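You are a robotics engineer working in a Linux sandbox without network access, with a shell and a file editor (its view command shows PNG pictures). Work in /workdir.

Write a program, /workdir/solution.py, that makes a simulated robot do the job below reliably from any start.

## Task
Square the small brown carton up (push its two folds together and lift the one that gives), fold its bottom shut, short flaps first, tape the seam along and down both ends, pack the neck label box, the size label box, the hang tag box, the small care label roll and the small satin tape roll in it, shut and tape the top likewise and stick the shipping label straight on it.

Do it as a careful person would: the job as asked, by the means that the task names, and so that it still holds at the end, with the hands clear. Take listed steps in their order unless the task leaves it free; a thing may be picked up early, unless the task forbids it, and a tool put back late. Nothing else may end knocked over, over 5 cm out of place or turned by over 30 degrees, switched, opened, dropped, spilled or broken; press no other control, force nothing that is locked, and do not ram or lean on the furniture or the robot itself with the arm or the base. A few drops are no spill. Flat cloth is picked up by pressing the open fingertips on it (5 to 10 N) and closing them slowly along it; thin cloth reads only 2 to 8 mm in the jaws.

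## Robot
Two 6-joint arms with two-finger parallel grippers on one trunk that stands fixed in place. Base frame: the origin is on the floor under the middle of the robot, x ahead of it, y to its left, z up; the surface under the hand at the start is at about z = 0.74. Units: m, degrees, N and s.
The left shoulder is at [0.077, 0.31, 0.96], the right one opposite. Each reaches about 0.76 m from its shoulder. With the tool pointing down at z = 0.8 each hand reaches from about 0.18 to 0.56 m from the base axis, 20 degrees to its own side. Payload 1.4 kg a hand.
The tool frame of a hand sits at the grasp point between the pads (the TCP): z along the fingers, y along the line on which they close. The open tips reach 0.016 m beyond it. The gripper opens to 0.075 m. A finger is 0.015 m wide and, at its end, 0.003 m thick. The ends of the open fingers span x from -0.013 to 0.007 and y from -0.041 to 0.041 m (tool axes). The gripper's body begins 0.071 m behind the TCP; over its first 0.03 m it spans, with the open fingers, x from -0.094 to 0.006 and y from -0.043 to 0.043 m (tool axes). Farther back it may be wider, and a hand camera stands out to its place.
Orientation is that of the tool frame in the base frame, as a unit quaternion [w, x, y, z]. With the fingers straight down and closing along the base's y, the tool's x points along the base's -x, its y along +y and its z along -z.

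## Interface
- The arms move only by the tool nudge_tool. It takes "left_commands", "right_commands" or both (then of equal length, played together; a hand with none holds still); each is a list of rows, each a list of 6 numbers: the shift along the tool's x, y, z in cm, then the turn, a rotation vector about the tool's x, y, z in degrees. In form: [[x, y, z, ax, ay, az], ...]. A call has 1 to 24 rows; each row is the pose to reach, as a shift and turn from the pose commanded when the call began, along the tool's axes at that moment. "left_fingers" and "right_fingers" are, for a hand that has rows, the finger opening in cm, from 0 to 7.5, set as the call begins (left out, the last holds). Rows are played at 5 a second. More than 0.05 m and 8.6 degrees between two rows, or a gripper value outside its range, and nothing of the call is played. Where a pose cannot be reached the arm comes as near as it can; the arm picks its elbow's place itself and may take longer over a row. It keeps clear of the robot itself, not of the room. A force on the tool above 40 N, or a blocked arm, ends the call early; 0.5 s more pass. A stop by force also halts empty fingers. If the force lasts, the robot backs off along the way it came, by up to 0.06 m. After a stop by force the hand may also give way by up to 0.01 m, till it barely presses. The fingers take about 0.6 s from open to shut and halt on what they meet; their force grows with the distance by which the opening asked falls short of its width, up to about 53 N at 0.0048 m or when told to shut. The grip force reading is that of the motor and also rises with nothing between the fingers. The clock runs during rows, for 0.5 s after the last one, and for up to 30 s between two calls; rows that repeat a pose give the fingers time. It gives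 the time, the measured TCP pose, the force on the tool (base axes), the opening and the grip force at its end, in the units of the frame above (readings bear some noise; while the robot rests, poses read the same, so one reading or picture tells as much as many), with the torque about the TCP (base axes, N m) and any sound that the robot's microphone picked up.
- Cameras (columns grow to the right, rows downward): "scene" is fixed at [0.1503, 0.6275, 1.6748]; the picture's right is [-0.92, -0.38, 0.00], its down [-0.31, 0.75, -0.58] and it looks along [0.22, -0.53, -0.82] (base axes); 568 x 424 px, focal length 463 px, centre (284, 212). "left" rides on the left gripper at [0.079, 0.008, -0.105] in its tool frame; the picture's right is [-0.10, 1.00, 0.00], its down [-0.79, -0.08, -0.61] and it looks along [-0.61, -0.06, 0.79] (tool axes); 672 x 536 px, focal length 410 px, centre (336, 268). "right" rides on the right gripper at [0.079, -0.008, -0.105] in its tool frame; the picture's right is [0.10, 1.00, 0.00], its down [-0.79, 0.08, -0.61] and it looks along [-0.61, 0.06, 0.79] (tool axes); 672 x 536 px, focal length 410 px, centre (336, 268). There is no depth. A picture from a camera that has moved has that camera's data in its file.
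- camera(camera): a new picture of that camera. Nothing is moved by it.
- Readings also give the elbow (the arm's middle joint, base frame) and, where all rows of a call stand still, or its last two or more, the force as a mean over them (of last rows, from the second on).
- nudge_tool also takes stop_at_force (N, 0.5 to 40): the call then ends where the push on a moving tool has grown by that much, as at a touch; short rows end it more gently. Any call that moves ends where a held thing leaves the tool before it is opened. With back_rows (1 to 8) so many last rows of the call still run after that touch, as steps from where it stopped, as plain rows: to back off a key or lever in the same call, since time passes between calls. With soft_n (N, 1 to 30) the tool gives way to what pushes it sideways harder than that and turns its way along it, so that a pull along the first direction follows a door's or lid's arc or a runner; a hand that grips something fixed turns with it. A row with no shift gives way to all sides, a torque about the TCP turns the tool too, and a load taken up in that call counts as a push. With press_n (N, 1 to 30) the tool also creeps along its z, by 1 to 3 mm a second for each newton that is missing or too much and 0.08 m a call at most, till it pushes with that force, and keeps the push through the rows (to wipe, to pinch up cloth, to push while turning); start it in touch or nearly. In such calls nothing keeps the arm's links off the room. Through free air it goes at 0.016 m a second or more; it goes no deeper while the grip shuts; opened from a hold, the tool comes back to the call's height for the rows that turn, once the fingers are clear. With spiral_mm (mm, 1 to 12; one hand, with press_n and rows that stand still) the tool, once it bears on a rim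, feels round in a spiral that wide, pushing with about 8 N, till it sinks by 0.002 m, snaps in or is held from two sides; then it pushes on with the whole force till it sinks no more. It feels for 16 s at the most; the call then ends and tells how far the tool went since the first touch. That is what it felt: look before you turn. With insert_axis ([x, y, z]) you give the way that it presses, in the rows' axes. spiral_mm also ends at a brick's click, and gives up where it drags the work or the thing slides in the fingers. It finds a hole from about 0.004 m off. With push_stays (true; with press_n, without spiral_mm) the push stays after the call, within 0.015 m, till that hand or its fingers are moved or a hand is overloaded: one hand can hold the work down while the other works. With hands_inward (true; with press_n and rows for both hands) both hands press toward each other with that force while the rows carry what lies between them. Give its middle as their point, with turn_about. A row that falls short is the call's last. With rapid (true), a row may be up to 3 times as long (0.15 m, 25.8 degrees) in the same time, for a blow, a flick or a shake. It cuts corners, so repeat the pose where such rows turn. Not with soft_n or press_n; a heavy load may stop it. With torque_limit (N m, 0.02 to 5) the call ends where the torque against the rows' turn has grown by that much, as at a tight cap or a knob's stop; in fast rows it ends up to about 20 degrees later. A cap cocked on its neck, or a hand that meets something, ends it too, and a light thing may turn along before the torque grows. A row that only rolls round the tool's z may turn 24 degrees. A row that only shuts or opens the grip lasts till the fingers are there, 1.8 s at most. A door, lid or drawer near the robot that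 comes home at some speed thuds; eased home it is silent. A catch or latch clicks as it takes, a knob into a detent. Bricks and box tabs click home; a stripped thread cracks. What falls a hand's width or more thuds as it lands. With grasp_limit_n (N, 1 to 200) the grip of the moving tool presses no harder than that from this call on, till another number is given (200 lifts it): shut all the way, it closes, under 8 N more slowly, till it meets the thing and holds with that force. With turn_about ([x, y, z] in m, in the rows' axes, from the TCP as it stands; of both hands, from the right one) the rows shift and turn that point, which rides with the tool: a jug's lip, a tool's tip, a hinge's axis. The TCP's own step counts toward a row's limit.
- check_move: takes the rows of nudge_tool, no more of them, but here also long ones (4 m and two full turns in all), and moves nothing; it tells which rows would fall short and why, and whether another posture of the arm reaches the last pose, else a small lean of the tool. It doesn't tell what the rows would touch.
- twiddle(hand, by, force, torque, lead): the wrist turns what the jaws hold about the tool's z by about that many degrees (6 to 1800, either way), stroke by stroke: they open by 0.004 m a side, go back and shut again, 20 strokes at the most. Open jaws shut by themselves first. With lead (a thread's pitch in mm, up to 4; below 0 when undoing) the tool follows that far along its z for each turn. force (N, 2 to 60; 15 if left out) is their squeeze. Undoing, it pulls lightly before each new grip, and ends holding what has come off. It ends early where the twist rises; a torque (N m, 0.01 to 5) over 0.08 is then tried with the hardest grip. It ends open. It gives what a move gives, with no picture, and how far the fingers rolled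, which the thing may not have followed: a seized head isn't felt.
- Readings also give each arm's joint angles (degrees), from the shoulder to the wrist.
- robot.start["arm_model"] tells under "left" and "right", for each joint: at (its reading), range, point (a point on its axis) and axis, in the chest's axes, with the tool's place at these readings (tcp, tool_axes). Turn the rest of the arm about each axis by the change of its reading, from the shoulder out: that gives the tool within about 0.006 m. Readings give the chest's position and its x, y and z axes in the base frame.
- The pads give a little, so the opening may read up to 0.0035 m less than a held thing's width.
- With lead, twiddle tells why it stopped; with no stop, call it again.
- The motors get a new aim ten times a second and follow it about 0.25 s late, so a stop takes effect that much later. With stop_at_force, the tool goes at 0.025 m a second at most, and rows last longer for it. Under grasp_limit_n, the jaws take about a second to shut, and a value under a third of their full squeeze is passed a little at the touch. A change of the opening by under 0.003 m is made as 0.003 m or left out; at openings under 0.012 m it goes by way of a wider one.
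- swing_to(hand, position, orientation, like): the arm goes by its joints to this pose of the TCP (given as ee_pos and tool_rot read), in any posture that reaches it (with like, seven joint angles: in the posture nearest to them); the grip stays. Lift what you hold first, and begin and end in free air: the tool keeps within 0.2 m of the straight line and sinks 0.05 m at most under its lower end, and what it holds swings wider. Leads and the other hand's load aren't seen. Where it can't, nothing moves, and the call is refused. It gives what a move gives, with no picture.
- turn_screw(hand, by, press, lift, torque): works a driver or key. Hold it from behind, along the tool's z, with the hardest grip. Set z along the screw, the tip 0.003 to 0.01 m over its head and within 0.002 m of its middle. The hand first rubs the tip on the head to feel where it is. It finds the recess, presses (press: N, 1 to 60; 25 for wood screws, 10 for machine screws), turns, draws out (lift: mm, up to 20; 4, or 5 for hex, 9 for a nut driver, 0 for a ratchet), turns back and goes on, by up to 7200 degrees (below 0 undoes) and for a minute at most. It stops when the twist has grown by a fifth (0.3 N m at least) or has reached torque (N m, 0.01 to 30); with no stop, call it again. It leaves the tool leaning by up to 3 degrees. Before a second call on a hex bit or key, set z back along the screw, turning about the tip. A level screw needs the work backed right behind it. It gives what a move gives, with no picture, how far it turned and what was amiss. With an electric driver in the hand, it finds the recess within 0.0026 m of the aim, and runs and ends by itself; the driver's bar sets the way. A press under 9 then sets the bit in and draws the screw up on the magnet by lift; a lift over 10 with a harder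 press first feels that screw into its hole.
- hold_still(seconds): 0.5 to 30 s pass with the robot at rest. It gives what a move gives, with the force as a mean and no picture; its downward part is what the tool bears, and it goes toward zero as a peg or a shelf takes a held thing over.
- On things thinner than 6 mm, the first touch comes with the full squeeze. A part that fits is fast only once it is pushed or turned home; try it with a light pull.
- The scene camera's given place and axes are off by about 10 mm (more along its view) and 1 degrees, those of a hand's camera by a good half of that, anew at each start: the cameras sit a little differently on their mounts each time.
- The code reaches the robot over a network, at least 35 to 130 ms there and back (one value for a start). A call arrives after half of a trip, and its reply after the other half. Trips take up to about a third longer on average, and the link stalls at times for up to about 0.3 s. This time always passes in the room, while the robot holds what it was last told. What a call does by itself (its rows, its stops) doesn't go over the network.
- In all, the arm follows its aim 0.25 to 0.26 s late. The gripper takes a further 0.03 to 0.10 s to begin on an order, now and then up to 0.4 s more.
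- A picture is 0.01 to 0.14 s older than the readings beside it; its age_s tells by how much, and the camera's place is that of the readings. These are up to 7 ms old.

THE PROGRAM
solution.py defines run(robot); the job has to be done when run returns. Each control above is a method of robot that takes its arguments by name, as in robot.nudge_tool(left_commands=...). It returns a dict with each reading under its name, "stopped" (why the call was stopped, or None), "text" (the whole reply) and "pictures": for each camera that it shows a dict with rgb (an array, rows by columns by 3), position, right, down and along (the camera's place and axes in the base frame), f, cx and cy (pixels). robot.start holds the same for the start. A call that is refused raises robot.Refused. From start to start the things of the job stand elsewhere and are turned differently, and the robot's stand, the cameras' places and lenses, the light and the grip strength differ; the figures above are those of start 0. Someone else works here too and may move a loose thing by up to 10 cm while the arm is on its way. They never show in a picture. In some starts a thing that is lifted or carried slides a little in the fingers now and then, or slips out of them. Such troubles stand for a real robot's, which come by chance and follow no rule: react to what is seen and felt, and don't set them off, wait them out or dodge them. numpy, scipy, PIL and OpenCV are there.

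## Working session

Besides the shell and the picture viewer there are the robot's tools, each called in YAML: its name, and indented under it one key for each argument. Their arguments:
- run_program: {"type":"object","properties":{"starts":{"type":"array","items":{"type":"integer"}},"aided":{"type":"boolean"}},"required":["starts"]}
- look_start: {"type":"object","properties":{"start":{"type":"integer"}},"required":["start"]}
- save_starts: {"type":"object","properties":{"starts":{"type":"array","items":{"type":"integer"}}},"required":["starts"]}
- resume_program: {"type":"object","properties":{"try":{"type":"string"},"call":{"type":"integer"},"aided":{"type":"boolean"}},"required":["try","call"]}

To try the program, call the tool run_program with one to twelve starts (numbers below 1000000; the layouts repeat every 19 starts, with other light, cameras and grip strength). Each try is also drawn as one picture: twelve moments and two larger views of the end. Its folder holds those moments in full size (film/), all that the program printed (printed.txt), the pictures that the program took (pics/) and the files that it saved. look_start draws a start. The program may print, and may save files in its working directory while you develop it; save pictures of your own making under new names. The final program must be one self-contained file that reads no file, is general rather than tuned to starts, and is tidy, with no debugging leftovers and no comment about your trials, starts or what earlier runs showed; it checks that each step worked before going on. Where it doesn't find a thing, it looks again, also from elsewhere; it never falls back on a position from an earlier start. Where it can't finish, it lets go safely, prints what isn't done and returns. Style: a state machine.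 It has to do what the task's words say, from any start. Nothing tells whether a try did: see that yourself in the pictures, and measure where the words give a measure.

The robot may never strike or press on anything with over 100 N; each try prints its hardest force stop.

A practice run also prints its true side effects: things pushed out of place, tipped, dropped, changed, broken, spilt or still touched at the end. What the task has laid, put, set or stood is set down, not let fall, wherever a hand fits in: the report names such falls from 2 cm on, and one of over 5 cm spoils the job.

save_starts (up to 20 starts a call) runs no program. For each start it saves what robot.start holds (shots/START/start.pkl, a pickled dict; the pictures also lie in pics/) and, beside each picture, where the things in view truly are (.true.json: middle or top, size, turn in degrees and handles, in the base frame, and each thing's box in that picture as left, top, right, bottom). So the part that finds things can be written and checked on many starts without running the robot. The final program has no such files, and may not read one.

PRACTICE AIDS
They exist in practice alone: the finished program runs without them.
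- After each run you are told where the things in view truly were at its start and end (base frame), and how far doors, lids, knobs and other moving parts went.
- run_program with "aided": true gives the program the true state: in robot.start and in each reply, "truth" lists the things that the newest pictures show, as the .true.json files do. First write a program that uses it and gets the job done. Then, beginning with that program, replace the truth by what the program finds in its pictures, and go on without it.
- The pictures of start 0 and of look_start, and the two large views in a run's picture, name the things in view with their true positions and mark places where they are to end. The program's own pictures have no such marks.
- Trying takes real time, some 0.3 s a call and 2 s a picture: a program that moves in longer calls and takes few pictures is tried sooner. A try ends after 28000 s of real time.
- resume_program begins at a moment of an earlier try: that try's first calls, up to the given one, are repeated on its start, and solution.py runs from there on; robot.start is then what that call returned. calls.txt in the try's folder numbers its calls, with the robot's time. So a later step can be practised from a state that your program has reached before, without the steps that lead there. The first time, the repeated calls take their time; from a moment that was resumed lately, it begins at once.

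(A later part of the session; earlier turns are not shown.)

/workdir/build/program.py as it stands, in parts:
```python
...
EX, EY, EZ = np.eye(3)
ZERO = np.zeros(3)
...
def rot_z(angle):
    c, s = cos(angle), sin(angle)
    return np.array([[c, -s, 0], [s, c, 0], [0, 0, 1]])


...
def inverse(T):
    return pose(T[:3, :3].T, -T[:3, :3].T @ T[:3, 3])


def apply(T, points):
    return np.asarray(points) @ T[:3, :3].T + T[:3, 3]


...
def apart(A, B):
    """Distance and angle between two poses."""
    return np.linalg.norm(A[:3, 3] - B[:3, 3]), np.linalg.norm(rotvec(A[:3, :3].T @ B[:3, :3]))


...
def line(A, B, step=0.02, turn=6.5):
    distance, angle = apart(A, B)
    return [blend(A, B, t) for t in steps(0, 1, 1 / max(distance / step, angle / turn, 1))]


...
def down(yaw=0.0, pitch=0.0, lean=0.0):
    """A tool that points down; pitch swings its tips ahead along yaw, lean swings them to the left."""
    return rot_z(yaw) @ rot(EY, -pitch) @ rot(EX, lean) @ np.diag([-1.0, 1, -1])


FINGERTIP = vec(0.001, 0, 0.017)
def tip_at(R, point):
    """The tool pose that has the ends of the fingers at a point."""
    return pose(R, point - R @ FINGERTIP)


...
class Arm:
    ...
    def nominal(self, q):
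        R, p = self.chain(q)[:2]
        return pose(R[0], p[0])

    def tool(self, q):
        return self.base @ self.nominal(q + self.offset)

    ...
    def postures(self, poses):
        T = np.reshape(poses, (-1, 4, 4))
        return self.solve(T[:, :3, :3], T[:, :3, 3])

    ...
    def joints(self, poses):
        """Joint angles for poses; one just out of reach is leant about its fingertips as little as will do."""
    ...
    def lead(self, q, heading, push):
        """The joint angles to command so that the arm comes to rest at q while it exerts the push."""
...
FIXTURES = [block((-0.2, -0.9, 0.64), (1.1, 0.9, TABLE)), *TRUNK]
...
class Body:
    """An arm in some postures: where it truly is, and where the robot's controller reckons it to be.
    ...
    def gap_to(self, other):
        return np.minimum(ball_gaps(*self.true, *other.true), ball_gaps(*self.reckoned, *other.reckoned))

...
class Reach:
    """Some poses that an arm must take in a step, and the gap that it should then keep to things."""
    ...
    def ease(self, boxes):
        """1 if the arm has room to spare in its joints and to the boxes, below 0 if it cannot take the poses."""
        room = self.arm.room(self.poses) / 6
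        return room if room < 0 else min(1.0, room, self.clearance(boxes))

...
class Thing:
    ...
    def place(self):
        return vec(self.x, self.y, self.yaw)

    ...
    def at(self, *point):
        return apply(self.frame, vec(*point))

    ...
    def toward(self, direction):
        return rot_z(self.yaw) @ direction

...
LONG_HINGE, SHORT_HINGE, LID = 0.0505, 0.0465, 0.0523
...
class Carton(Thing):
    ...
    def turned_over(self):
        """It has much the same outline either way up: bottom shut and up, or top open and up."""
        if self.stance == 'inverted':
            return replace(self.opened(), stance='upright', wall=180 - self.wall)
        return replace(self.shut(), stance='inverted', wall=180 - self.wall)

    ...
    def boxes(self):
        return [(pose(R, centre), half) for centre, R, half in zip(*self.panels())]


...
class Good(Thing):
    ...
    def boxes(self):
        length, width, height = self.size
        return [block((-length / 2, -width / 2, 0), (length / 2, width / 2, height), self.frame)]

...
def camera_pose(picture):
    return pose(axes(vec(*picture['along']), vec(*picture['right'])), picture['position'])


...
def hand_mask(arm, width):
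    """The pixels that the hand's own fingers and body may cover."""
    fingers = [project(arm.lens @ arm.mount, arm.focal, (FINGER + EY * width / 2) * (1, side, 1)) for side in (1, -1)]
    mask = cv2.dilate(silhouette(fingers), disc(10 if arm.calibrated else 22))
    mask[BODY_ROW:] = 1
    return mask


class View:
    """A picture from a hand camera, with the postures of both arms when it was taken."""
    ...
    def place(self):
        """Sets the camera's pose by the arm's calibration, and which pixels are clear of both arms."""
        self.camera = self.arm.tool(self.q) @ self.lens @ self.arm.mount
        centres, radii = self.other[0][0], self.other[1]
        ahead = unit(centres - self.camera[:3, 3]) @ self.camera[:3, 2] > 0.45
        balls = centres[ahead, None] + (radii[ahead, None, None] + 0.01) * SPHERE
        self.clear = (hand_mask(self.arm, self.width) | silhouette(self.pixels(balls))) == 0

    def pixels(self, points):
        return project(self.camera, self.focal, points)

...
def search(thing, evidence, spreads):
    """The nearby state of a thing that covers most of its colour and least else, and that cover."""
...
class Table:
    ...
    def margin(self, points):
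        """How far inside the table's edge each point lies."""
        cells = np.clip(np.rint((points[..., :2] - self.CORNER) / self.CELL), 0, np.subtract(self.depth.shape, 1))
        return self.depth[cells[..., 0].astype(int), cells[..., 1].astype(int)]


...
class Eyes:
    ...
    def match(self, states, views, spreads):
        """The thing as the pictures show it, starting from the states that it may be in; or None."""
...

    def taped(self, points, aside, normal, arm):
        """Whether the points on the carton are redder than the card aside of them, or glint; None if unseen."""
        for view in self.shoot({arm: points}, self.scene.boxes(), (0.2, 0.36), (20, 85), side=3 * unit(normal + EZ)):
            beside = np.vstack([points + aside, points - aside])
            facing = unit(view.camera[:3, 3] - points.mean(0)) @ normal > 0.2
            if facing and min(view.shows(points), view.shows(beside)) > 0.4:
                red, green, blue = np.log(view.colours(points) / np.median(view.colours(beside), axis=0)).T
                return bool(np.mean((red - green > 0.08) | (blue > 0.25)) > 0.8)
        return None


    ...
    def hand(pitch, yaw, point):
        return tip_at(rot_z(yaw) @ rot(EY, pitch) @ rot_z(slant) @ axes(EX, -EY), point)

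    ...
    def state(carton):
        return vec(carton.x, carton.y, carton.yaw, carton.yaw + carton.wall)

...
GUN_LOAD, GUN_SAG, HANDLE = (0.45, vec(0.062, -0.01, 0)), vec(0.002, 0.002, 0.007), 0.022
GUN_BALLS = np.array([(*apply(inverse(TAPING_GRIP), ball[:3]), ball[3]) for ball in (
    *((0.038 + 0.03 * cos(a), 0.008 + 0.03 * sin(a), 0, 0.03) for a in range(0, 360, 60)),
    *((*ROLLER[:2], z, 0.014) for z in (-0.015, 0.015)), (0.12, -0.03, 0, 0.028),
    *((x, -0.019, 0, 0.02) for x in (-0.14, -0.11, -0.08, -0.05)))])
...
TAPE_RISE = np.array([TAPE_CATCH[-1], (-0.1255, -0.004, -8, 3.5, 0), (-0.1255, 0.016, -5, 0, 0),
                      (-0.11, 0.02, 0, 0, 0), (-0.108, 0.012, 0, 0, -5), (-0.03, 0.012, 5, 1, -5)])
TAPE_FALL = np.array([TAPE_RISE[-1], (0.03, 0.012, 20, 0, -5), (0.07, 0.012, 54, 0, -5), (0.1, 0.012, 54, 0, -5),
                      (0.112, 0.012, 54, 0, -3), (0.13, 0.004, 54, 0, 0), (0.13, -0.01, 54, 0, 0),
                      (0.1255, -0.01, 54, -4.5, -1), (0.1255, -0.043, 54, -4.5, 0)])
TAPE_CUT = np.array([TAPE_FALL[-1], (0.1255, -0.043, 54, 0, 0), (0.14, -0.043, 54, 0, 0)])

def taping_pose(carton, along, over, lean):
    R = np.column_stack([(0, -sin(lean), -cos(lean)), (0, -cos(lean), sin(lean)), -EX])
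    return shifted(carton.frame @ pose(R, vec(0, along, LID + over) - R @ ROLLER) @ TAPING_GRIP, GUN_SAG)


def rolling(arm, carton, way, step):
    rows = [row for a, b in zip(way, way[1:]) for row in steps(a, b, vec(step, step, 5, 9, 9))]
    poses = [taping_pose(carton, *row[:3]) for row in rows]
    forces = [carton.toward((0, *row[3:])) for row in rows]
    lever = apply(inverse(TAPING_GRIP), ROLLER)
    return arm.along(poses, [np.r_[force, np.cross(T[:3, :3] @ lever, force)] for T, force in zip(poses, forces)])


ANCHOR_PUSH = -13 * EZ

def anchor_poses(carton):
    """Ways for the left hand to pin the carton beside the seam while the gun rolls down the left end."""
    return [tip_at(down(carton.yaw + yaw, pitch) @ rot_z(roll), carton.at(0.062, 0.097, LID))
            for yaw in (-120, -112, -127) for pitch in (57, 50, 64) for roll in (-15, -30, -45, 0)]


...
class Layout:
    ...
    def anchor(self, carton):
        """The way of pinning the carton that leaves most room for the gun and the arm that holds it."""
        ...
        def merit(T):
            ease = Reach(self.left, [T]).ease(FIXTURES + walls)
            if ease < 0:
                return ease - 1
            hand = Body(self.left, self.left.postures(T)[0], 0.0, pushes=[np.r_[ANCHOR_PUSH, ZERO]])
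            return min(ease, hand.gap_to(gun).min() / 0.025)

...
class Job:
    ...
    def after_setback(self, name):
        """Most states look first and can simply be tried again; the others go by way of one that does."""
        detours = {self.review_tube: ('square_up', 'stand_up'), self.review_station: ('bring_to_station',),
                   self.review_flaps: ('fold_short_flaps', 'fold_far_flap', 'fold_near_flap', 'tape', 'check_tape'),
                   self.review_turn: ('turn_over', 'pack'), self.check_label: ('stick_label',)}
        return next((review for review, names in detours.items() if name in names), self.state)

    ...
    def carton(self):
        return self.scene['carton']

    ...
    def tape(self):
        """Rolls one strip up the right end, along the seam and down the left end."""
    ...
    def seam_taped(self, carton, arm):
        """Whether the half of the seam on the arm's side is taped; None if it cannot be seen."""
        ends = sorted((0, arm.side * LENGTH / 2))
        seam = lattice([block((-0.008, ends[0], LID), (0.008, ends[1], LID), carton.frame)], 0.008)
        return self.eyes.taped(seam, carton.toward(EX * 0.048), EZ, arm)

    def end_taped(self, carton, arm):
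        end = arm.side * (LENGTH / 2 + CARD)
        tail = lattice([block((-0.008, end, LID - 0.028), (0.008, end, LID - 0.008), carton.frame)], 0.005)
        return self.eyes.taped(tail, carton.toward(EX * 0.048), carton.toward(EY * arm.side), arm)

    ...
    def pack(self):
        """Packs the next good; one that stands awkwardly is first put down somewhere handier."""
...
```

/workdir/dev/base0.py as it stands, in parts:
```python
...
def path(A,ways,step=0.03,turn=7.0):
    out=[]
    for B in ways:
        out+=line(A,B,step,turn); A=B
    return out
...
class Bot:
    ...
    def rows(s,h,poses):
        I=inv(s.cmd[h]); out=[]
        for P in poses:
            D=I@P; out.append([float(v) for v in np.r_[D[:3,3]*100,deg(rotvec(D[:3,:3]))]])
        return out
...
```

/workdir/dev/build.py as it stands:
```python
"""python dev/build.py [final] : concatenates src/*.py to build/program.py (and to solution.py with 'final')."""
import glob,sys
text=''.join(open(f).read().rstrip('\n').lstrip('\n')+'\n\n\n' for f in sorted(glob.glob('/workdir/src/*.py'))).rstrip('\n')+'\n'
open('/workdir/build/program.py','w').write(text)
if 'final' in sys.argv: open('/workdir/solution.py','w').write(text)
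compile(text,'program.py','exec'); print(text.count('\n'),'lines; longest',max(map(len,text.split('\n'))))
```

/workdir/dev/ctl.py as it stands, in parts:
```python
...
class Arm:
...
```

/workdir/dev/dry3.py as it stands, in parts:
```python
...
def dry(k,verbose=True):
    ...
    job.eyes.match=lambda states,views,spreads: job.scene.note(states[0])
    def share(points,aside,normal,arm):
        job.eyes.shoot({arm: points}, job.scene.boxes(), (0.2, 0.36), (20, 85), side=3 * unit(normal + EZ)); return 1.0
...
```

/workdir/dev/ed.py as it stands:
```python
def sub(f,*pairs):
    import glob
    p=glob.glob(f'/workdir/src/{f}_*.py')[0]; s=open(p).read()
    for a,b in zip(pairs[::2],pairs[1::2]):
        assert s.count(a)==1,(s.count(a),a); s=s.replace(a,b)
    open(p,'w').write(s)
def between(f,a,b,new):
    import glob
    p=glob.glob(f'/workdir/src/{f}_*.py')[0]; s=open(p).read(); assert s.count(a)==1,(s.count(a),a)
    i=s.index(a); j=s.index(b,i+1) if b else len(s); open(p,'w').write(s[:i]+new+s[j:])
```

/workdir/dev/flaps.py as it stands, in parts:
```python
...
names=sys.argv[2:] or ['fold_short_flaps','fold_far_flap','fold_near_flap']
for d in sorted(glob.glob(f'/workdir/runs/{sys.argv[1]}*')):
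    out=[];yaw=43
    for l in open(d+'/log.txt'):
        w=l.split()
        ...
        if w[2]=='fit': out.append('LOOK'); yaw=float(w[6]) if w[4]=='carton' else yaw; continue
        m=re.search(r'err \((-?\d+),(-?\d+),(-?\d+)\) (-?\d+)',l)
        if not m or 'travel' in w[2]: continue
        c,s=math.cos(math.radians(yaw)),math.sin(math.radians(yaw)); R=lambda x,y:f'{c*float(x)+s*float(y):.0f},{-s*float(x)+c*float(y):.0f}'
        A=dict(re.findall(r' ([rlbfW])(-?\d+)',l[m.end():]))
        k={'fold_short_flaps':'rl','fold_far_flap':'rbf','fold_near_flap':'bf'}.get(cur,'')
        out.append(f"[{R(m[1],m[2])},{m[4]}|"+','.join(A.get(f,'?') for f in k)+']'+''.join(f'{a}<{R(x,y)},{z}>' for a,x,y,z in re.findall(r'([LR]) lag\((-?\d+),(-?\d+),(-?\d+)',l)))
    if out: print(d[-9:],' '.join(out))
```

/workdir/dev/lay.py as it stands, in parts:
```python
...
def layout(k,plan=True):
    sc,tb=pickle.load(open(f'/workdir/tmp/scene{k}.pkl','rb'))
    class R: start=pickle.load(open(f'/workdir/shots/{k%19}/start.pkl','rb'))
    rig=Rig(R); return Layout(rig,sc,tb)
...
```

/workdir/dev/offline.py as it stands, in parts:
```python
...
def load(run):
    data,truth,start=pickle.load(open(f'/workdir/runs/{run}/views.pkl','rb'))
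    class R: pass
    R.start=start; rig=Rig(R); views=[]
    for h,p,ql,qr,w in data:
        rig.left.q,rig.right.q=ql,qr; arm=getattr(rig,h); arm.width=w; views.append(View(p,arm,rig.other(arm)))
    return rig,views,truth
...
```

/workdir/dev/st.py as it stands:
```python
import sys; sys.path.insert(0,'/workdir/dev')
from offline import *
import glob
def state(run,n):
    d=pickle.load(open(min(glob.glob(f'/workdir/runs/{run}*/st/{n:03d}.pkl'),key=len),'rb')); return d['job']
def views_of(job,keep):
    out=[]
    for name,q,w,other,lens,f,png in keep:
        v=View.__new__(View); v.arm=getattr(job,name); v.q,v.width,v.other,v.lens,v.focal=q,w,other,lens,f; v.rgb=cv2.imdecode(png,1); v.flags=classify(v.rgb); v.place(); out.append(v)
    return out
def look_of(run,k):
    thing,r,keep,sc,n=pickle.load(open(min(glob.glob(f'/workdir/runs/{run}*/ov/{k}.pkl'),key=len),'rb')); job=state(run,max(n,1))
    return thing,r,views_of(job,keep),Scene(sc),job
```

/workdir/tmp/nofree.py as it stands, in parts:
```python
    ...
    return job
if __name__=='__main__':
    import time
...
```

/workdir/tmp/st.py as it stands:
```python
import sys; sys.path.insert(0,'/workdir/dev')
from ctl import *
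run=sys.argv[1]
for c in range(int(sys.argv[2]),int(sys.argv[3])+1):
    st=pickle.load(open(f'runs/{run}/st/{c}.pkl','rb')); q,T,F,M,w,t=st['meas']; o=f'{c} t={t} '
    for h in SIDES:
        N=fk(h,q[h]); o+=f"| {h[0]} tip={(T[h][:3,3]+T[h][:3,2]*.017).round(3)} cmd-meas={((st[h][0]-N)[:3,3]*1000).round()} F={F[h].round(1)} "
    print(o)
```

```bash
cd /workdir && cat > tmp/drop1.py <<'E'
import sys; sys.path.insert(0,'/workdir/dev')
from st import *
import program as P
np.set_printoptions(suppress=True,precision=3,linewidth=200)
job=state('077_start1',32); rig=job.rig
def play(*m,**o):
    for x in m:
        if x.arm.held is not None and len(x.rows)>6:
            for k,q in enumerate(x.rows): p=x.arm.tool(q)[:3,3]; print(k+1,p,'margin %.3f'%job.layout.table.margin(p),x.arm.tool(q)[:3,2])
            raise SystemExit
        x.arm.aim=x.arm.q=x.rows[-1]
        if x.grip==0: x.arm.width=0.0514
rig.play=play
job.eyes.glance=lambda g,a:g
print(job.scene['hang tag box'].place, job.carton.place)
d=job.layout.table.depth
for i in range(95,30,-4): print('%.2f'%(i*.01-.2),''.join('#' if d[i,j]>0.03 else '+' if d[i,j]>0 else '.' for j in range(154,0,-2)))
job.pack()
E
python tmp/drop1.py
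```

```text
[0.661 0.005 3.601] [ 0.385  0.011 -7.518]
0.75 ................................++################++.........................
0.71 ..............................++#####################++......................
0.67 ............................++##########################++...................
0.63 ..........................++##############################+++................
0.59 ........................++###################################++..............
0.55 ......................++########################################++...........
0.51 ....................++############################################+++........
0.47 ....................++###############################################++......
0.43 ......................++################################################++...
0.39 ........................++################################################++.
0.35 ..........................++################################################+
0.31 ............................++###############################################
0.27 ..............................+++############################################
0.23 ................................+++##########################################
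0.19 ...................................++########################################
0.15 ....................................++#######################################
0.11 ......................................++#####################################
1 [0.667 0.043 0.823] margin 0.070 [ 0.767  0.07  -0.637]
2 [0.669 0.084 0.825] margin 0.042 [ 0.74   0.085 -0.667]
3 [0.668 0.124 0.827] margin 0.014 [ 0.712  0.097 -0.695]
4 [0.661 0.15  0.827] margin -0.010 [ 0.685  0.078 -0.725]
5 [0.652 0.152 0.823] margin 0.010 [ 0.658  0.007 -0.753]
6 [0.642 0.152 0.82 ] margin 0.014 [ 0.627 -0.066 -0.776]
7 [0.633 0.15  0.817] margin 0.022 [ 0.593 -0.138 -0.793]
8 [0.625 0.147 0.814] margin 0.028 [ 0.555 -0.21  -0.805]
9 [0.616 0.144 0.812] margin 0.036 [ 0.514 -0.282 -0.81 ]
10 [0.608 0.141 0.81 ] margin 0.042 [ 0.47  -0.354 -0.809]
11 [0.599 0.137 0.81 ] margin 0.050 [ 0.424 -0.424 -0.8  ]
12 [0.591 0.133 0.81 ] margin 0.064 [ 0.375 -0.493 -0.785]
13 [0.583 0.128 0.811] margin 0.070 [ 0.326 -0.56  -0.762]
14 [0.575 0.125 0.812] margin 0.078 [ 0.272 -0.625 -0.732]
15 [0.568 0.124 0.815] margin 0.084 [ 0.215 -0.689 -0.692]
16 [0.562 0.123 0.819] margin 0.092 [ 0.16  -0.751 -0.641]
17 [0.559 0.124 0.821] margin 0.092 [ 0.14  -0.776 -0.616]
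```

```bash
cd /workdir && cat > dev/tape.py <<'E'
"python dev/tape.py RUNGLOB: per taping: carton drift [across,along,yaw], right-hand lag <across,along,up>, sounds"
import sys,re,glob,math
for d in sorted(glob.glob(f'/workdir/runs/{sys.argv[1]}*')):
    out=None;yaw=43
    for l in open(d+'/log.txt'):
        w=l.split()
        if len(w)<4: continue
        if w[2]=='fit' and w[4]=='carton': yaw=float(w[6])
        if w[2]=='STATE':
            if out and w[4] not in('tape','check_tape'): print(d[-9:],' '.join(out)); out=None
            if w[4]=='tape': out=[f'@{w[0]}']
            continue
        if out is None: continue
        if w[2]=='TEXT': out.append(' '.join(w[4:])[:20].replace('rip','r')); continue
        if w[2]=='share': out.append(w[3][0]); continue
        if w[2]=='GUN': out.append('GUN '+' '.join(w[3:])); continue
        if not re.match(r'tape(/catch_tape)?:',w[2]): continue
        m=re.search(r'err \((-?\d+),(-?\d+),(-?\d+)\) (-?\d+)',l)
        c,s=math.cos(math.radians(yaw)),math.sin(math.radians(yaw)); R=lambda x,y:f'{c*float(x)+s*float(y):.0f},{-s*float(x)+c*float(y):.0f}'
        out.append((f"[{R(m[1],m[2])},{m[4]}]" if m else '')+''.join(f'<{R(x,y)},{z}>' for a,x,y,z in re.findall(r'([LR]) lag\((-?\d+),(-?\d+),(-?\d+)',l)))
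    if out: print(d[-9:],' '.join(out))
E
python dev/tape.py 077
```

```text
77_start1 @214 r [0,4,1]<1,-0,-5> r [0,4,1]<1,1,-8> [0,4,1]<1,2,0> r, r [0,4,1]<2,7,-5> r, r, r [-1,4,1]<-0,-4,-6> r [-2,4,1]<-0,-3,6> r [-2,4,1]<1,-1,3> [-2,4,1]<-1,-1,2> snap T T T T
7_start12 @284 r [1,2,-0]<1,4,-7> [1,2,-0]<2,2,-11> r [1,2,-0]<0,1,-3> r, r [1,2,-0]<-1,5,-3> r, r, r [-1,2,-0]<-0,-4,-8> r [-1,2,-0]<1,-4,9> [3,-6,2]<1,-2,18> r [6,-11,4]<2,-1,4> snap T T T F
7_start13 @178 r [-7,6,-0]<0,0,-4> r [-6,7,-0]<1,-1,-9> [-6,7,-0]<2,4,0> r, r [-6,7,-0]<1,7,-3> r, r, r, r [-8,6,-0]<-1,-3,-6> r [-8,6,-0]<2,-3,10> r [-3,-3,3]<-0,-4,6> [-3,-3,3]<-1,-0,5> snap T T T T
7_start13 @383 r [-5,8,0]<0,1,-3> r [-5,8,0]<1,2,-4> r [-5,8,0]<1,3,-3> r, r [-5,8,0]<0,6,-5> r, r, r, r [-5,8,0]<-1,-3,-7> r [-5,8,0]<2,-2,5> r [-5,8,0]<1,-1,3> [-5,8,0]<1,-0,5> snap T T T T
77_start2 @224 r [3,1,-1]<0,0,-1> [3,3,-0]<-1,2,-9> [3,3,-0]<1,2,-1> r, r [3,3,-0]<2,8,-5> r, r, r [2,3,-0]<1,-5,-8> r [2,3,-0]<1,-0,7> r [2,3,-0]<1,-1,6> [2,3,-0]<1,-2,1> snap T T T T
77_start2 @453 r [2,2,0]<-0,-1,-3> r [2,2,0]<0,-0,-4> r [2,2,0]<1,6,0> r, r [2,2,0]<2,6,-2> r, r, r [2,2,0]<-1,-4,-5> r [2,2,0]<-1,-1,2> r [2,2,0]<-1,1,-0> [2,2,0]<1,-0,3> snap T T T T
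77_start4 @225 r [-7,6,-1]<1,-2,-3> r [-7,6,-1]<0,-0,-9> r [-7,6,-1]<1,1,-2> r, r [-7,6,-1]<2,7,-7> r, r, r, r [-12,6,-1]<-1,-5,-8> r [-12,6,-1]<0,-5,5> [-8,-7,2]<-0,-8,-0> [-8,-7,2]<-1,-2,3> snap T F
77_start4 @281 r [-7,4,-1]<-0,-1,-0> [-9,6,-1]<0,-2,-10> [-9,7,-2]<2,3,-2> r, r [-9,7,-2]<1,8,-6> r, r, r, r [-9,7,-2]<-0,-4,-6> r [-9,7,-2]<1,-6,7> r [-2,-4,2]<-1,-6,1> [-2,-4,2]<-0,-3,1> snap T T T F
77_start4 @357 in row 9 (right hand
77_start4 @379 r [-7,4,0]<-0,-1,-2> r [-8,5,-1]<-0,-1,-10> [-8,6,-1]<1,2,-1> r, r [-8,6,-1]<2,6,-4> r, r, r, r [-8,6,-1]<-1,-4,-6> r [-8,6,-1]<-0,-3,5> r [-2,-4,2]<-1,-6,0> [-2,-4,2]<-1,-1,4> snap T T T T
77_start4 @631 [-6,4,-0]<0,0,-3> r [-6,4,-0]<0,-0,-4> [-6,4,-0]<2,4,-1> r [-6,4,-0]<0,7,-1> snap, r, r [-6,4,-0]<-1,-4,-6> [-6,4,-0]<0,1,7> [-6,4,-0]<0,1,3> [-6,4,-0]<1,-1,2> snap
77_start8 @239
```

```bash
cd /workdir && cat > tmp/gunortho.py <<'E'
import sys; sys.path.insert(0,'/workdir/dev')
from st import *
import re
ims=[]
for run in ('077_start13','077_start4'):
    k=[int(re.search(r'ov(\d+)',l)[1]) for l in open(f'/workdir/runs/{run}/log.txt') if ' fit ' in l and 'tape gun' in l][1]
    thing,r,views,sc,job=look_of(run,k); g=r[0]; v=views[0]
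    X,Y=np.meshgrid(np.arange(-0.17,0.19,0.00055),np.arange(0.09,-0.09,-0.00055))
    P3=apply(g.frame,np.stack([X,Y,0*X+0.022],-1)); px=v.pixels(P3).astype(np.float32)
    im=cv2.remap(v.rgb,px[...,0],px[...,1],cv2.INTER_CUBIC); im=(255*(im/255)**0.6).astype(np.uint8)
    c=lambda x,y:(int((x+.17)/.00055),int((.09-y)/.00055))
    cv2.circle(im,c(*ROLLER[:2]),int(.0125/.00055),(0,255,0),1)
    for x in np.arange(-.15,.19,.05): cv2.line(im,c(x,-.09),c(x,-.085),(255,255,0),1)
    ims.append(im)
cv2.imwrite('/workdir/tmp/m.png',np.hstack(ims)[:,:,::-1])
E
python tmp/gunortho.py
```

```text
(no output)
```

View /workdir/tmp/m.png

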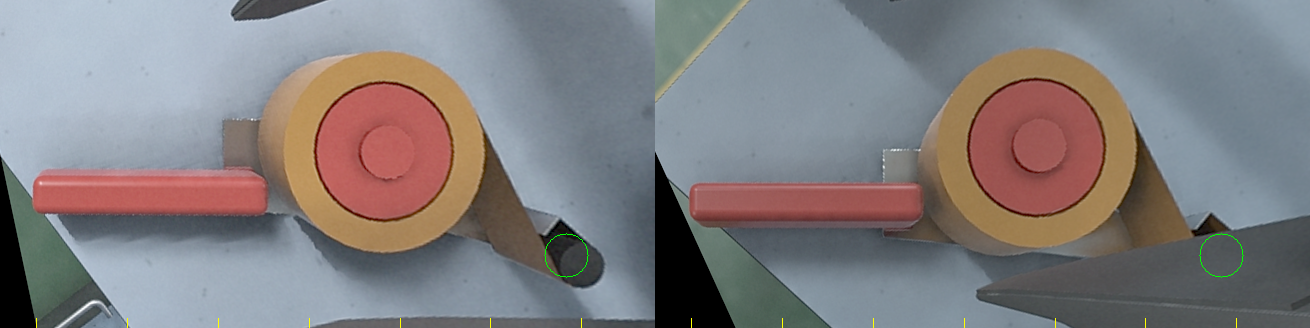

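```bash
cd /workdir && cat > tmp/lean.py <<'E'
import sys; sys.path.insert(0,'/workdir/dev')
from st import *
import program as P
np.set_printoptions(suppress=True,precision=1,linewidth=200)
F0,C0=TAPE_FALL.copy(),TAPE_CUT.copy()
for run,n in (('077_start12',29),('077_start4',19),('077_start4',51),('077_start13',18),('077_start2',18),('077_start8',25)):
    job=state(run,n); c=job.carton; out=[]
    for lean in (54,58,62,66):
        F,C=F0.copy(),C0.copy(); F[F[:,2]==54,2]=lean; C[:,2]=lean; P.TAPE_FALL,P.TAPE_CUT=F,C
        poses=[taping_pose(c,*row[:3]) for row in (*F[2:],*C)]
        Q,room=job.right.postures(poses); T=job.layout.anchor(c)
        m=rolling(job.right,c,[*F,*C[1:]],0.02); gun=Body(job.right,m.rows,HANDLE,GUN_BALLS,m.push)
        g=[Body(job.left,job.left.postures(T)[0],0.0,pushes=[np.r_[-f*EZ,ZERO]]).gap_to(gun).min()*1000 for f in (13,18)]
        out.append(f'{lean}: room {room.min():.1f} gap {g[0]:.0f}/{g[1]:.0f}')
    print(run,c.stance,c.place.round(2)*(1000,1000,1),*out,Q[room.argmin()],sep=' | ')
E
python tmp/lean.py
```

```text
077_start12 | inverted | [410.  10.  47.] | 54: room 34.3 gap 22/22 | 58: room 32.5 gap 19/19 | 62: room 30.6 gap 17/17 | 66: room 28.7 gap 10/10 | [ 88.7  30.6 117.4 -59.3 132.7 -61.4]
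077_start4 | inverted | [420.   10.   47.8] | 54: room 37.5 gap 23/23 | 58: room 35.6 gap 20/20 | 62: room 33.6 gap 17/17 | 66: room 31.5 gap 10/10 | [ 86.9  29.4 120.6 -56.5 129.5 -61.7]
077_start4 | upright | [410.  -10.   46.5] | 54: room 19.9 gap 25/25 | 58: room 18.5 gap 21/21 | 62: room 17.0 gap 21/21 | 66: room 15.6 gap 25/25 | [ 87.6  41.8 124.2 -72.4 131.5 -61.7]
077_start13 | inverted | [420.  -20.   40.2] | 54: room 39.6 gap 26/26 | 58: room 38.0 gap 25/25 | 62: room 36.3 gap 22/22 | 66: room 34.7 gap 19/19 | [ 84.6  33.7 112.6 -53.3 133.7 -67.9]
077_start2 | inverted | [420.   20.   46.9] | 54: room 37.0 gap 21/21 | 58: room 35.3 gap 17/17 | 62: room 33.5 gap 14/13 | 66: room 31.7 gap 3/3 | [ 87.3  32.7 114.1 -56.3 130.8 -67.6]
077_start8 | inverted | [430.  -10.   48.4] | 54: room 34.7 gap 28/28 | 58: room 32.5 gap 27/27 | 62: room 30.2 gap 26/26 | 66: room 27.9 gap 20/20 | [ 83.6  26.9 125.3 -60.1 122.9 -65.1]
```

```bash
cd /workdir && sed -n '1,128p' src/f_vision.py; ls runs/077_start4/pics | sed -n '181,186p'; cat runs/077_start4/pics/092_*.json | cut -c1-600
```

```text
# ------------------------------------------------------------------------------------------------ pictures

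COLUMNS, ROWS, BODY_ROW = 672, 536, 390
FINGER = np.array([(x, y, z) for z, back, thick in ((17, -3, 3), (-20, -37, 12), (-50, -90, 28), (-66, -96, 28))
                   for x in (back, 6) for y in (0, thick)]) / 1000


def classify(rgb):
    """Colour flags for each pixel, from its tint and brightness against those of the blue table."""
    red, green, blue = np.log(cv2.GaussianBlur(rgb, (0, 0), 1.0).astype(np.float32) + 8).transpose(2, 0, 1)
    warm, leafy, light = red - blue + 0.3, green - (red + blue) / 2, (red + green + blue) / 3 - 4.9
    table = (np.abs(warm + 0.09) < 0.21) & (np.abs(leafy) < 0.1) & (light > -0.5)
    if table.mean() > 0.04:
        warm, leafy, light = (a - np.clip(np.median(a[table]), -most, most)
                              for a, most in ((warm, 0.05), (leafy, 0.03), (light, 0.3)))
    grey, yellow = np.abs(leafy) < 0.08, (warm > 0.7) & (leafy > 0.3 * warm - 0.13)
    masks = {Colour.FLOOR: (leafy > 0.11) & (warm > leafy - 0.3) & (warm < 0.45),
             Colour.TABLE: grey & (warm > -0.28) & (warm < 0.19) & (light > -0.62),
             Colour.CARD: (warm > 0.44) & (warm < 0.92) & (leafy > -0.08) & (leafy < 0.16),
             Colour.TAPE: (warm >= 0.92) & (leafy > -0.2) & ~yellow,
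             Colour.RED: (warm > 0.8) & (leafy <= -0.2),
             Colour.PINK: (warm > 0.15) & (warm <= 0.8) & (leafy < -0.14),
             Colour.GREEN: (leafy > 0.3) & (warm < leafy - 0.3),
             Colour.YELLOW: yellow & (leafy > 0.16),
             Colour.BLUE: (warm < -0.36) & (leafy < -0.04),
             Colour.WHITE: grey & (warm >= 0.19) & (warm <= 0.44) & (light > -0.2),
             Colour.DARK: grey & (warm > -0.2) & (warm <= 0.44) & (light <= -0.62)}
    masks[Colour.GREEN] = joined(masks[Colour.GREEN], masks[Colour.FLOOR])
    masks[Colour.FLOOR] &= ~masks[Colour.GREEN]
    return sum(mask * np.uint16(colour) for colour, mask in masks.items())


def joined(sure, doubtful):
    """A mask with the doubtful pixels, such as those of a sheen, that form one patch with a good deal of it."""
    labels = cv2.connectedComponents((sure | doubtful).astype(np.uint8))[1]
    counts = np.bincount(labels.ravel())
    return sure | (np.bincount(labels.ravel(), sure.ravel()) > 0.25 * counts)[labels]


def disc(radius):
    return cv2.getStructuringElement(cv2.MORPH_ELLIPSE, (2 * radius + 1,) * 2)


def camera_pose(picture):
    return pose(axes(vec(*picture['along']), vec(*picture['right'])), picture['position'])


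def project(camera, focal, points):
    """Pixels of points; the camera may be a stack of poses."""
    local = (points - camera[..., None, :3, 3]) @ camera[..., :3, :3]
    return local[..., :2] / np.maximum(local[..., 2:], 0.02) * focal + (COLUMNS / 2, ROWS / 2)


def silhouette(outlines, scale=1.0):
    """The mask that the hulls of some sets of pixels cover."""
    mask = np.zeros((round(ROWS * scale), round(COLUMNS * scale)), np.uint8)
    for pixels in outlines:
        points = np.clip((pixels + 0.5) * scale - 0.5, -4000, 4000) * 16
        cv2.fillConvexPoly(mask, cv2.convexHull(points.astype(np.int32)), 1, shift=4)
    return mask


def lookup(image, pixels):
    """The image at the given pixels, and zero outside it."""
    columns, rows = np.rint(pixels[..., 0]).astype(int), np.rint(pixels[..., 1]).astype(int)
    inside = (columns >= 0) & (columns < COLUMNS) & (rows >= 0) & (rows < ROWS)
    return image[rows * inside, columns * inside] * inside


def hand_mask(arm, width):
    """The pixels that the hand's own fingers and body may cover."""
    fingers = [project(arm.lens @ arm.mount, arm.focal, (FINGER + EY * width / 2) * (1, side, 1)) for side in (1, -1)]
    mask = cv2.dilate(silhouette(fingers), disc(10 if arm.calibrated else 22))
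    mask[BODY_ROW:] = 1
    return mask


class View:
    """A picture from a hand camera, with the postures of both arms when it was taken."""

    def __init__(self, picture, arm, other):
        self.arm, self.q, self.width = arm, arm.q, arm.width
        self.other = other.balls(other.q)
        self.rgb, self.focal = np.ascontiguousarray(picture['rgb']), picture['f']
        self.lens = inverse(arm.nominal(arm.q)) @ camera_pose(picture)
        self.flags = classify(self.rgb)
        self.place()

    def place(self):
        """Sets the camera's pose by the arm's calibration, and which pixels are clear of both arms."""
        self.camera = self.arm.tool(self.q) @ self.lens @ self.arm.mount
        centres, radii = self.other[0][0], self.other[1]
        ahead = unit(centres - self.camera[:3, 3]) @ self.camera[:3, 2] > 0.45
        balls = centres[ahead, None] + (radii[ahead, None, None] + 0.01) * SPHERE
        self.clear = (hand_mask(self.arm, self.width) | silhouette(self.pixels(balls))) == 0

    def pixels(self, points):
        return project(self.camera, self.focal, points)

    def ground(self, pixels, height):
        """Where the rays through pixels meet a level plane."""
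        pixels = np.asarray(pixels, float)
        rays = np.concatenate([(pixels - (COLUMNS / 2, ROWS / 2)) / self.focal, np.ones_like(pixels[..., :1])], -1)
        rays = rays @ self.camera[:3, :3].T
        return self.camera[:3, 3] + rays * (height - self.camera[2, 3]) / np.minimum(rays[..., 2:], -0.05)

    def has(self, colour):
        return ((self.flags & int(colour)) > 0) & self.clear

    def cover(self, solids, margin=0):
        mask = silhouette([self.pixels(solid) for solid in solids])
        return (cv2.dilate(mask, disc(margin)) if margin else mask) > 0

    def shows(self, points):
        return lookup(self.clear, self.pixels(points)).mean()

    def colours(self, points):
        """The colours of those of the points that it shows."""
        pixels = self.pixels(points)
        columns, rows = np.rint(pixels[lookup(self.clear, pixels)]).astype(int).T
        return cv2.blur(self.rgb, (3, 3))[rows, columns] + 8.0

    def blobs(self, mask, height):
        """The middle of each patch of a mask, as if it lay at that height, and its size in pixels."""
        mask = cv2.morphologyEx(mask.astype(np.uint8), cv2.MORPH_OPEN, disc(1))
        _, _, stats, middles = cv2.connectedComponentsWithStats(mask)
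377_right.json
377_right.png
380_right.json
380_right.png
383_right.json
383_right.pngcat: 'runs/077_start4/pics/092_*.json': No such file or directory
```

```bash
cd /workdir && cat > dev/tails.py <<'E'
"python dev/tails.py RUNGLOB: rectified pictures of each tape check -> tmp/m.png, data -> tmp/tails.pkl"
import sys; sys.path.insert(0,'/workdir/dev')
from st import *
import json,re
from PIL import Image
def view_of(run,n,job):
    f=sorted(glob.glob(f'{run}/pics/*_left.png')+glob.glob(f'{run}/pics/*_right.png')+glob.glob(f'{run}/pics/*_scene.png')); f=[x for x in f if not os.path.basename(x).startswith('000')][n-1]
    pic=json.load(open(f[:-3]+'json')); pic['rgb']=np.array(Image.open(f).convert('RGB')); arm=job.left if 'left' in f else job.right
    pic.setdefault('f',arm.focal); raw=Arm(arm.name); arm.q=raw.postures(camera_pose(pic)@inverse(arm.lens))[0][0]; arm.width=OPEN
    other=job.rig.other(arm); other.q=other.joints(other.rest)[0]; v=View(pic,arm,other); v.clear=hand_mask(arm,OPEN)==0; return v
def checks(pat):
    for run in sorted(glob.glob(f'/workdir/runs/{pat}*')):
        for l in open(run+'/log.txt'):
            w=l.split()
            if len(w)>4 and w[2]=='STATE': n,name,k=int(w[3]),w[4],0
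            if len(w)>4 and w[2]=='share':
                job=state(os.path.basename(run),n+1) if os.path.exists(f'{run}/st/{n+1:03d}.pkl') else None
                if job: yield os.path.basename(run),name,k,w[3],int(w[5]),job,view_of(run,int(w[5]),job)
                k+=1
def rectified(v,c,kind,res=0.001):
    if kind=='seam': X,Y=np.meshgrid(np.arange(-.08,.08,res),np.arange(0.12,0.0,-res)*v.arm.side); P=np.stack([X,Y,0*X+LID],-1)
    else: X,Z=np.meshgrid(np.arange(-.08,.08,res),np.arange(LID+0.02,LID-.1,-res)); P=np.stack([X,0*X+v.arm.side*(LENGTH/2+CARD),Z],-1)
    px=v.pixels(apply(c.frame,P)).astype(np.float32); return cv2.remap(v.rgb,px[...,0],px[...,1],cv2.INTER_LINEAR)
if __name__=='__main__':
    ims=[];data=[]
    for pat in sys.argv[1:]:
      for run,name,k,res,n,job,v in checks(pat):
        c=job.carton; kind='end' if name=='check_tape' and k%2 else 'seam'
        if name=='review_turn': c=c.turned_over() if c.stance=='upright' else c
        im=rectified(v,c,kind); data.append((run,name,kind,res,n,c,v,im))
        if kind=='end':
            im=(255*(im/255)**0.7).astype(np.uint8); cv2.putText(im,f'{run[:3]}_{run[9:]}:{n} {v.arm.name[0]} {res[0]}',(2,112),0,.4,(255,255,0)); im[20+28,:8]=255; im[20+45,:8]=255; ims.append(im)
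    pickle.dump(data,open('/workdir/tmp/tails.pkl','wb'))
    while len(ims)%8: ims.append(0*ims[0])
    cv2.imwrite('/workdir/tmp/m.png',np.vstack([np.hstack(ims[i:i+8]) for i in range(0,len(ims),8)])[:,:,::-1])
E
python dev/tails.py 077
```

```text
Traceback (most recent call last):
  File "/workdir/dev/tails.py", line 27, in <module>
    for run,name,k,res,n,job,v in checks(pat):
                                  ~~~~~~^^^^^
  File "/workdir/dev/tails.py", line 17, in checks
    job=state(os.path.basename(run),n+1) if os.path.exists(f'{run}/st/{n+1:03d}.pkl') else None
                                            ^^
NameError: name 'os' is not defined. Did you mean: 'cos'? Or did you forget to import 'os'?
```

View /workdir/tmp/m.png

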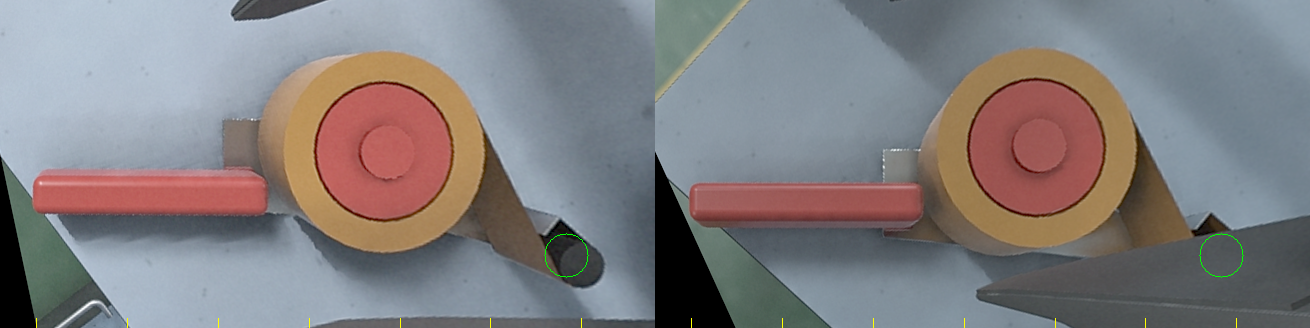

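```bash
cd /workdir && sed -i 's/^import json,re$/import json,re,os/' dev/tails.py && python dev/tails.py 077
```

```text
(no output)
```

View /workdir/tmp/m.png

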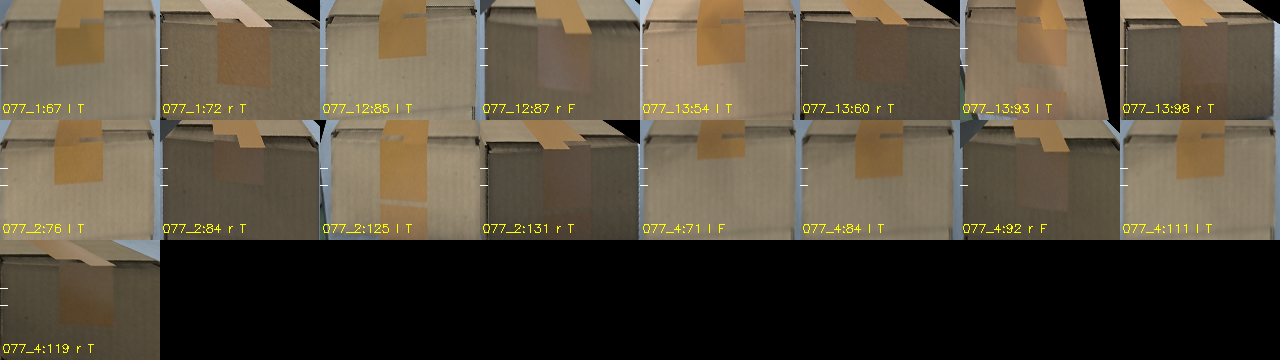

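```bash
cd /workdir && cat > tmp/tailstat.py <<'E'
import sys; sys.path.insert(0,'/workdir/dev')
from st import *
np.set_printoptions(suppress=True,precision=2,linewidth=200)
for run,name,kind,res,n,c,v,im in pickle.load(open('/workdir/tmp/tails.pkl','rb')):
    if kind=='end' and v.arm.name=='left' and res=='True' or kind=='seam' and name=='check_tape' and n%3: continue
    L=np.log(cv2.blur(im,(5,5)).astype(float)+8); rows=slice(36,52) if kind=='end' else slice(14,118)
    def st(rows):
        side=np.median(np.concatenate([L[rows,22:40],L[rows,120:138]],1),axis=1,keepdims=True); d=L[rows,72:88]-side
        q=lambda a: np.percentile(a,(10,50,90))
        return f'r-g {q(d[...,0]-d[...,1])} b-g {q(d[...,2]-d[...,1])} g {np.median(d[...,1]):.2f}'
    print(run[9:],n,name[:3],kind,v.arm.name[0],res[0],st(rows),'| bare',st(slice(100,110))[:22] if kind=='end' else '')
E
python tmp/tailstat.py
```

```text
1 66 che seam l T r-g [0.21 0.21 0.22] b-g [-0.46 -0.43 -0.38] g -0.22 | bare 
1 69 che seam r T r-g [0.14 0.16 0.19] b-g [-0.31 -0.21 -0.16] g -0.09 | bare 
1 72 che end r T r-g [0.15 0.16 0.17] b-g [-0.2  -0.17 -0.15] g -0.07 | bare r-g [-0.01  0.01  0.02
1 78 rev seam l F r-g [-0.    0.02  0.12] b-g [-0.14 -0.04 -0.01] g -0.31 | bare 
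12 84 che seam l T r-g [0.21 0.22 0.22] b-g [-0.47 -0.45 -0.43] g -0.16 | bare 
12 87 che end r F r-g [0.06 0.09 0.11] b-g [-0.03  0.03  0.07] g 0.04 | bare r-g [-0.01  0.    0.01
13 60 che end r T r-g [0.11 0.13 0.14] b-g [-0.07 -0.05 -0.02] g -0.05 | bare r-g [-0.02 -0.01  0.01
13 65 rev seam l F r-g [0.02 0.04 0.07] b-g [-0.09 -0.07 -0.04] g -0.33 | bare 
13 98 che end r T r-g [0.1  0.11 0.13] b-g [-0.03 -0.01  0.01] g -0.05 | bare r-g [0.12 0.15 0.16] b
2 75 che seam l T r-g [0.21 0.22 0.23] b-g [-0.44 -0.43 -0.41] g -0.15 | bare 
2 84 che end r T r-g [0.08 0.1  0.12] b-g [-0.07 -0.04 -0.02] g 0.02 | bare r-g [-0.01  0.    0.02
2 92 rev seam l F r-g [-0.02 -0.    0.02] b-g [-0.04 -0.02  0.01] g -0.19 | bare 
2 123 che seam l T r-g [0.2  0.21 0.23] b-g [-0.45 -0.41 -0.34] g -0.20 | bare 
2 131 che end r T r-g [0.1  0.12 0.14] b-g [-0.03 -0.01  0.01] g -0.02 | bare r-g [0.11 0.12 0.14] b
4 71 che end l F r-g [-0.01  0.    0.14] b-g [-0.2  -0.    0.01] g -0.06 | bare r-g [-0.    0.01  0.01
4 92 che end r F r-g [0.07 0.08 0.09] b-g [0.   0.03 0.04] g 0.05 | bare r-g [-0.    0.    0.02
4 119 che end r T r-g [0.09 0.11 0.13] b-g [-0.11 -0.07 -0.04] g 0.02 | bare r-g [-0.02 -0.01  0.01
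4 130 rev seam l F r-g [-0.01  0.01  0.03] b-g [-0.07 -0.04 -0.02] g -0.04 | bare 
```

```bash
cd /workdir && python - <<'E'
import sys; sys.path.insert(0,'dev')
from ed import *
between('i',"TAPE_FALL = np.array","def taping_pose","""TAPE_FALL = np.array([TAPE_RISE[-1], (0.025, 0.012, 20, 0, -5), (0.07, 0.012, 59, 0, -5), (0.1, 0.012, 59, 0, -5),
                      (0.112, 0.012, 59, 0, -3), (0.13, 0.004, 59, 0, 0), (0.13, -0.01, 59, 0, 0),
                      (0.1255, -0.01, 59, -4.8, -1), (0.1255, -0.05, 59, -4.8, -0.7)])
TAPE_CUT = np.array([TAPE_FALL[-1], (0.1255, -0.05, 59, 0, 0), (0.14, -0.05, 59, 0, 0)])


""")
sub('i',"ANCHOR_PUSH = -13 * EZ","ANCHOR_PUSH = -16 * EZ","""carton.at(0.062, 0.097, LID))
            for yaw in (-120, -112, -127) for pitch in (57, 50, 64) for roll in (-15, -30, -45, 0)]""",
"""carton.at(0.06, along, LID))
            for along in (0.06, 0.08, 0.097) for yaw in (-120, -112, -127) for pitch in (57, 50, 64)
            for roll in (-15, -30, -45, 0)]""")
sub('j',"return min(ease, hand.gap_to(gun).min() / 0.025)","return min(ease, hand.gap_to(gun).min() / 0.02)")
sub('h',"""    def taped(self, points, aside, normal, arm):
        \"\"\"Whether the points on the carton are redder than the card aside of them, or glint; None if unseen.\"\"\"
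""","""    def taped(self, points, aside, normal, tint, arm):
        \"\"\"Whether the points on the carton are by tint redder than the card aside, or glint; None if unseen.\"\"\"
""","(red - green > 0.08)","(red - green > tint)")
sub('k',"carton.toward(EX * 0.048), EZ, arm)","carton.toward(EX * 0.048), EZ, 0.08, arm)",
"LID - 0.028), (0.008, end, LID - 0.008)","LID - 0.034), (0.008, end, LID - 0.014)","carton.toward(EY * arm.side), arm)","carton.toward(EY * arm.side), 0.04, arm)")
E
sed -i 's/def share(points,aside,normal,arm):/def share(points,aside,normal,tint,arm):/' dev/dry3.py
python dev/build.py; cat > tmp/lean.py <<'E'
import sys,time; sys.path.insert(0,'/workdir/dev')
from st import *
import program as P
np.set_printoptions(suppress=True,precision=1,linewidth=200)
for run,n in (('077_start12',29),('077_start4',19),('077_start4',51),('077_start13',18),('077_start2',18),('077_start8',25),('077_start1',18)):
    job=state(run,n); c=job.carton; t=time.time()
    T=job.layout.anchor(c); t=time.time()-t
    m=rolling(job.right,c,[*TAPE_FALL,*TAPE_CUT[1:]],0.02); gun=Body(job.right,m.rows,HANDLE,GUN_BALLS,m.push)
    q=job.left.postures(T)[0][0]; push=np.r_[ANCHOR_PUSH,ZERO]
    g=Body(job.left,q,0.0,pushes=[push]).gap_to(gun).min()*1000
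    print(run,c.stance,'tip',1000*apply(inverse(c.frame),apply(T,FINGERTIP)),'gap %.0f'%g,'room %.1f'%job.left.room(T),'lead',job.left.lead(q,0,push)-q,apart(job.left.nominal(q),job.left.nominal(job.left.lead(q,0,push))),'%.1fs'%t)
E
python tmp/lean.py
```

```text
2678 lines; longest 119
077_start12 inverted tip [60.  97.  52.3] gap 19 room 35.2 lead [ 0.   3.6  3.6  9.3  8.  -1.9] (np.float64(0.07701762139562318), np.float64(17.136207266324718)) 0.4s
077_start4 inverted tip [60.  97.  52.3] gap 19 room 36.4 lead [ 0.   3.6  3.7 10.1  7.5 -1.9] (np.float64(0.08079388731805368), np.float64(17.760701243520078)) 0.3s
077_start4 upright tip [60.  97.  52.3] gap 20 room 35.8 lead [ 0.   3.7  3.   8.9  8.  -2.4] (np.float64(0.07745326100402185), np.float64(16.31258505939399)) 0.3s
077_start13 inverted tip [60.  97.  52.3] gap 24 room 31.5 lead [ 0.   4.   3.4  7.   9.6 -1. ] (np.float64(0.07591279396045689), np.float64(16.6282554704413)) 0.2s
077_start2 inverted tip [60.  97.  52.3] gap 18 room 38.2 lead [ 0.   3.6  3.6  9.5  8.  -1.8] (np.float64(0.07947056582937799), np.float64(17.334082047412956)) 0.3s
077_start8 inverted tip [60.  60.  52.3] gap 21 room 43.1 lead [ 0.   4.4  3.8 11.6  6.5 -1.9] (np.float64(0.09452508291638498), np.float64(19.753806085120253)) 0.1s
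077_start1 inverted tip [60.  97.  52.3] gap 19 room 37.0 lead [ 0.   3.6  3.6  9.9  7.6 -1.9] (np.float64(0.08047599659149855), np.float64(17.618766413781994)) 0.3s
```

```bash
cd /workdir && cat > tmp/lean2.py <<'E'
import sys,time; sys.path.insert(0,'/workdir/dev')
from st import *
import program as P
np.set_printoptions(suppress=True,precision=1,linewidth=200)
for run,n in (('077_start12',29),('077_start4',19),('077_start4',51),('077_start2',18),('077_start1',18)):
    job=state(run,n); c=job.carton; out=[]
    m=rolling(job.right,c,[*TAPE_FALL,*TAPE_CUT[1:]],0.02); gun=Body(job.right,m.rows,HANDLE,GUN_BALLS,m.push); walls=job.scene.boxes(c)
    for along in (0.0,0.03,0.06,0.08,0.097):
        best=[]
        for yaw,pitch,roll in itertools.product((-135,-127,-120,-112,-100),(42,50,57,64,70),(15,0,-15,-30,-45,-60)):
            T=tip_at(down(c.yaw+yaw,pitch)@rot_z(roll),c.at(0.06,along,LID))
            if Reach(job.left,[T]).ease(FIXTURES+walls)<1: continue
            g=Body(job.left,job.left.postures(T)[0],0.0,pushes=[np.r_[ANCHOR_PUSH,ZERO]]).gap_to(gun)
            best.append((round(1000*g.min()),int(g.argmin()),yaw,pitch,roll))
        out.append((along,max(best)))
    print(run,len(m.rows),*out)
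E
python tmp/lean2.py
```

```text
077_start12 21 (0.0, (-7, 8, -100, 64, -30)) (0.03, (2, 9, -112, 70, 0)) (0.06, (9, 20, -112, 70, -15)) (0.08, (14, 20, -112, 64, -30)) (0.097, (19, 16, -112, 64, -30))
077_start4 21 (0.0, (-6, 14, -100, 64, -30)) (0.03, (3, 20, -112, 70, 0)) (0.06, (11, 20, -112, 64, -15)) (0.08, (15, 20, -112, 64, -30)) (0.097, (19, 16, -112, 64, -30))
077_start4 21 (0.0, (-1, 14, -100, 50, -15)) (0.03, (5, 14, -112, 57, -15)) (0.06, (14, 10, -112, 57, -15)) (0.08, (16, 18, -112, 57, -30)) (0.097, (20, 14, -112, 57, -45))
077_start2 21 (0.0, (-8, 14, -100, 64, -30)) (0.03, (1, 20, -112, 70, 0)) (0.06, (9, 9, -112, 64, -15)) (0.08, (12, 20, -112, 64, -30)) (0.097, (18, 20, -112, 64, -30))
077_start1 21 (0.0, (-7, 14, -100, 64, -30)) (0.03, (3, 20, -112, 70, 0)) (0.06, (11, 20, -112, 57, -15)) (0.08, (14, 20, -112, 64, -30)) (0.097, (19, 16, -112, 64, -30))
```

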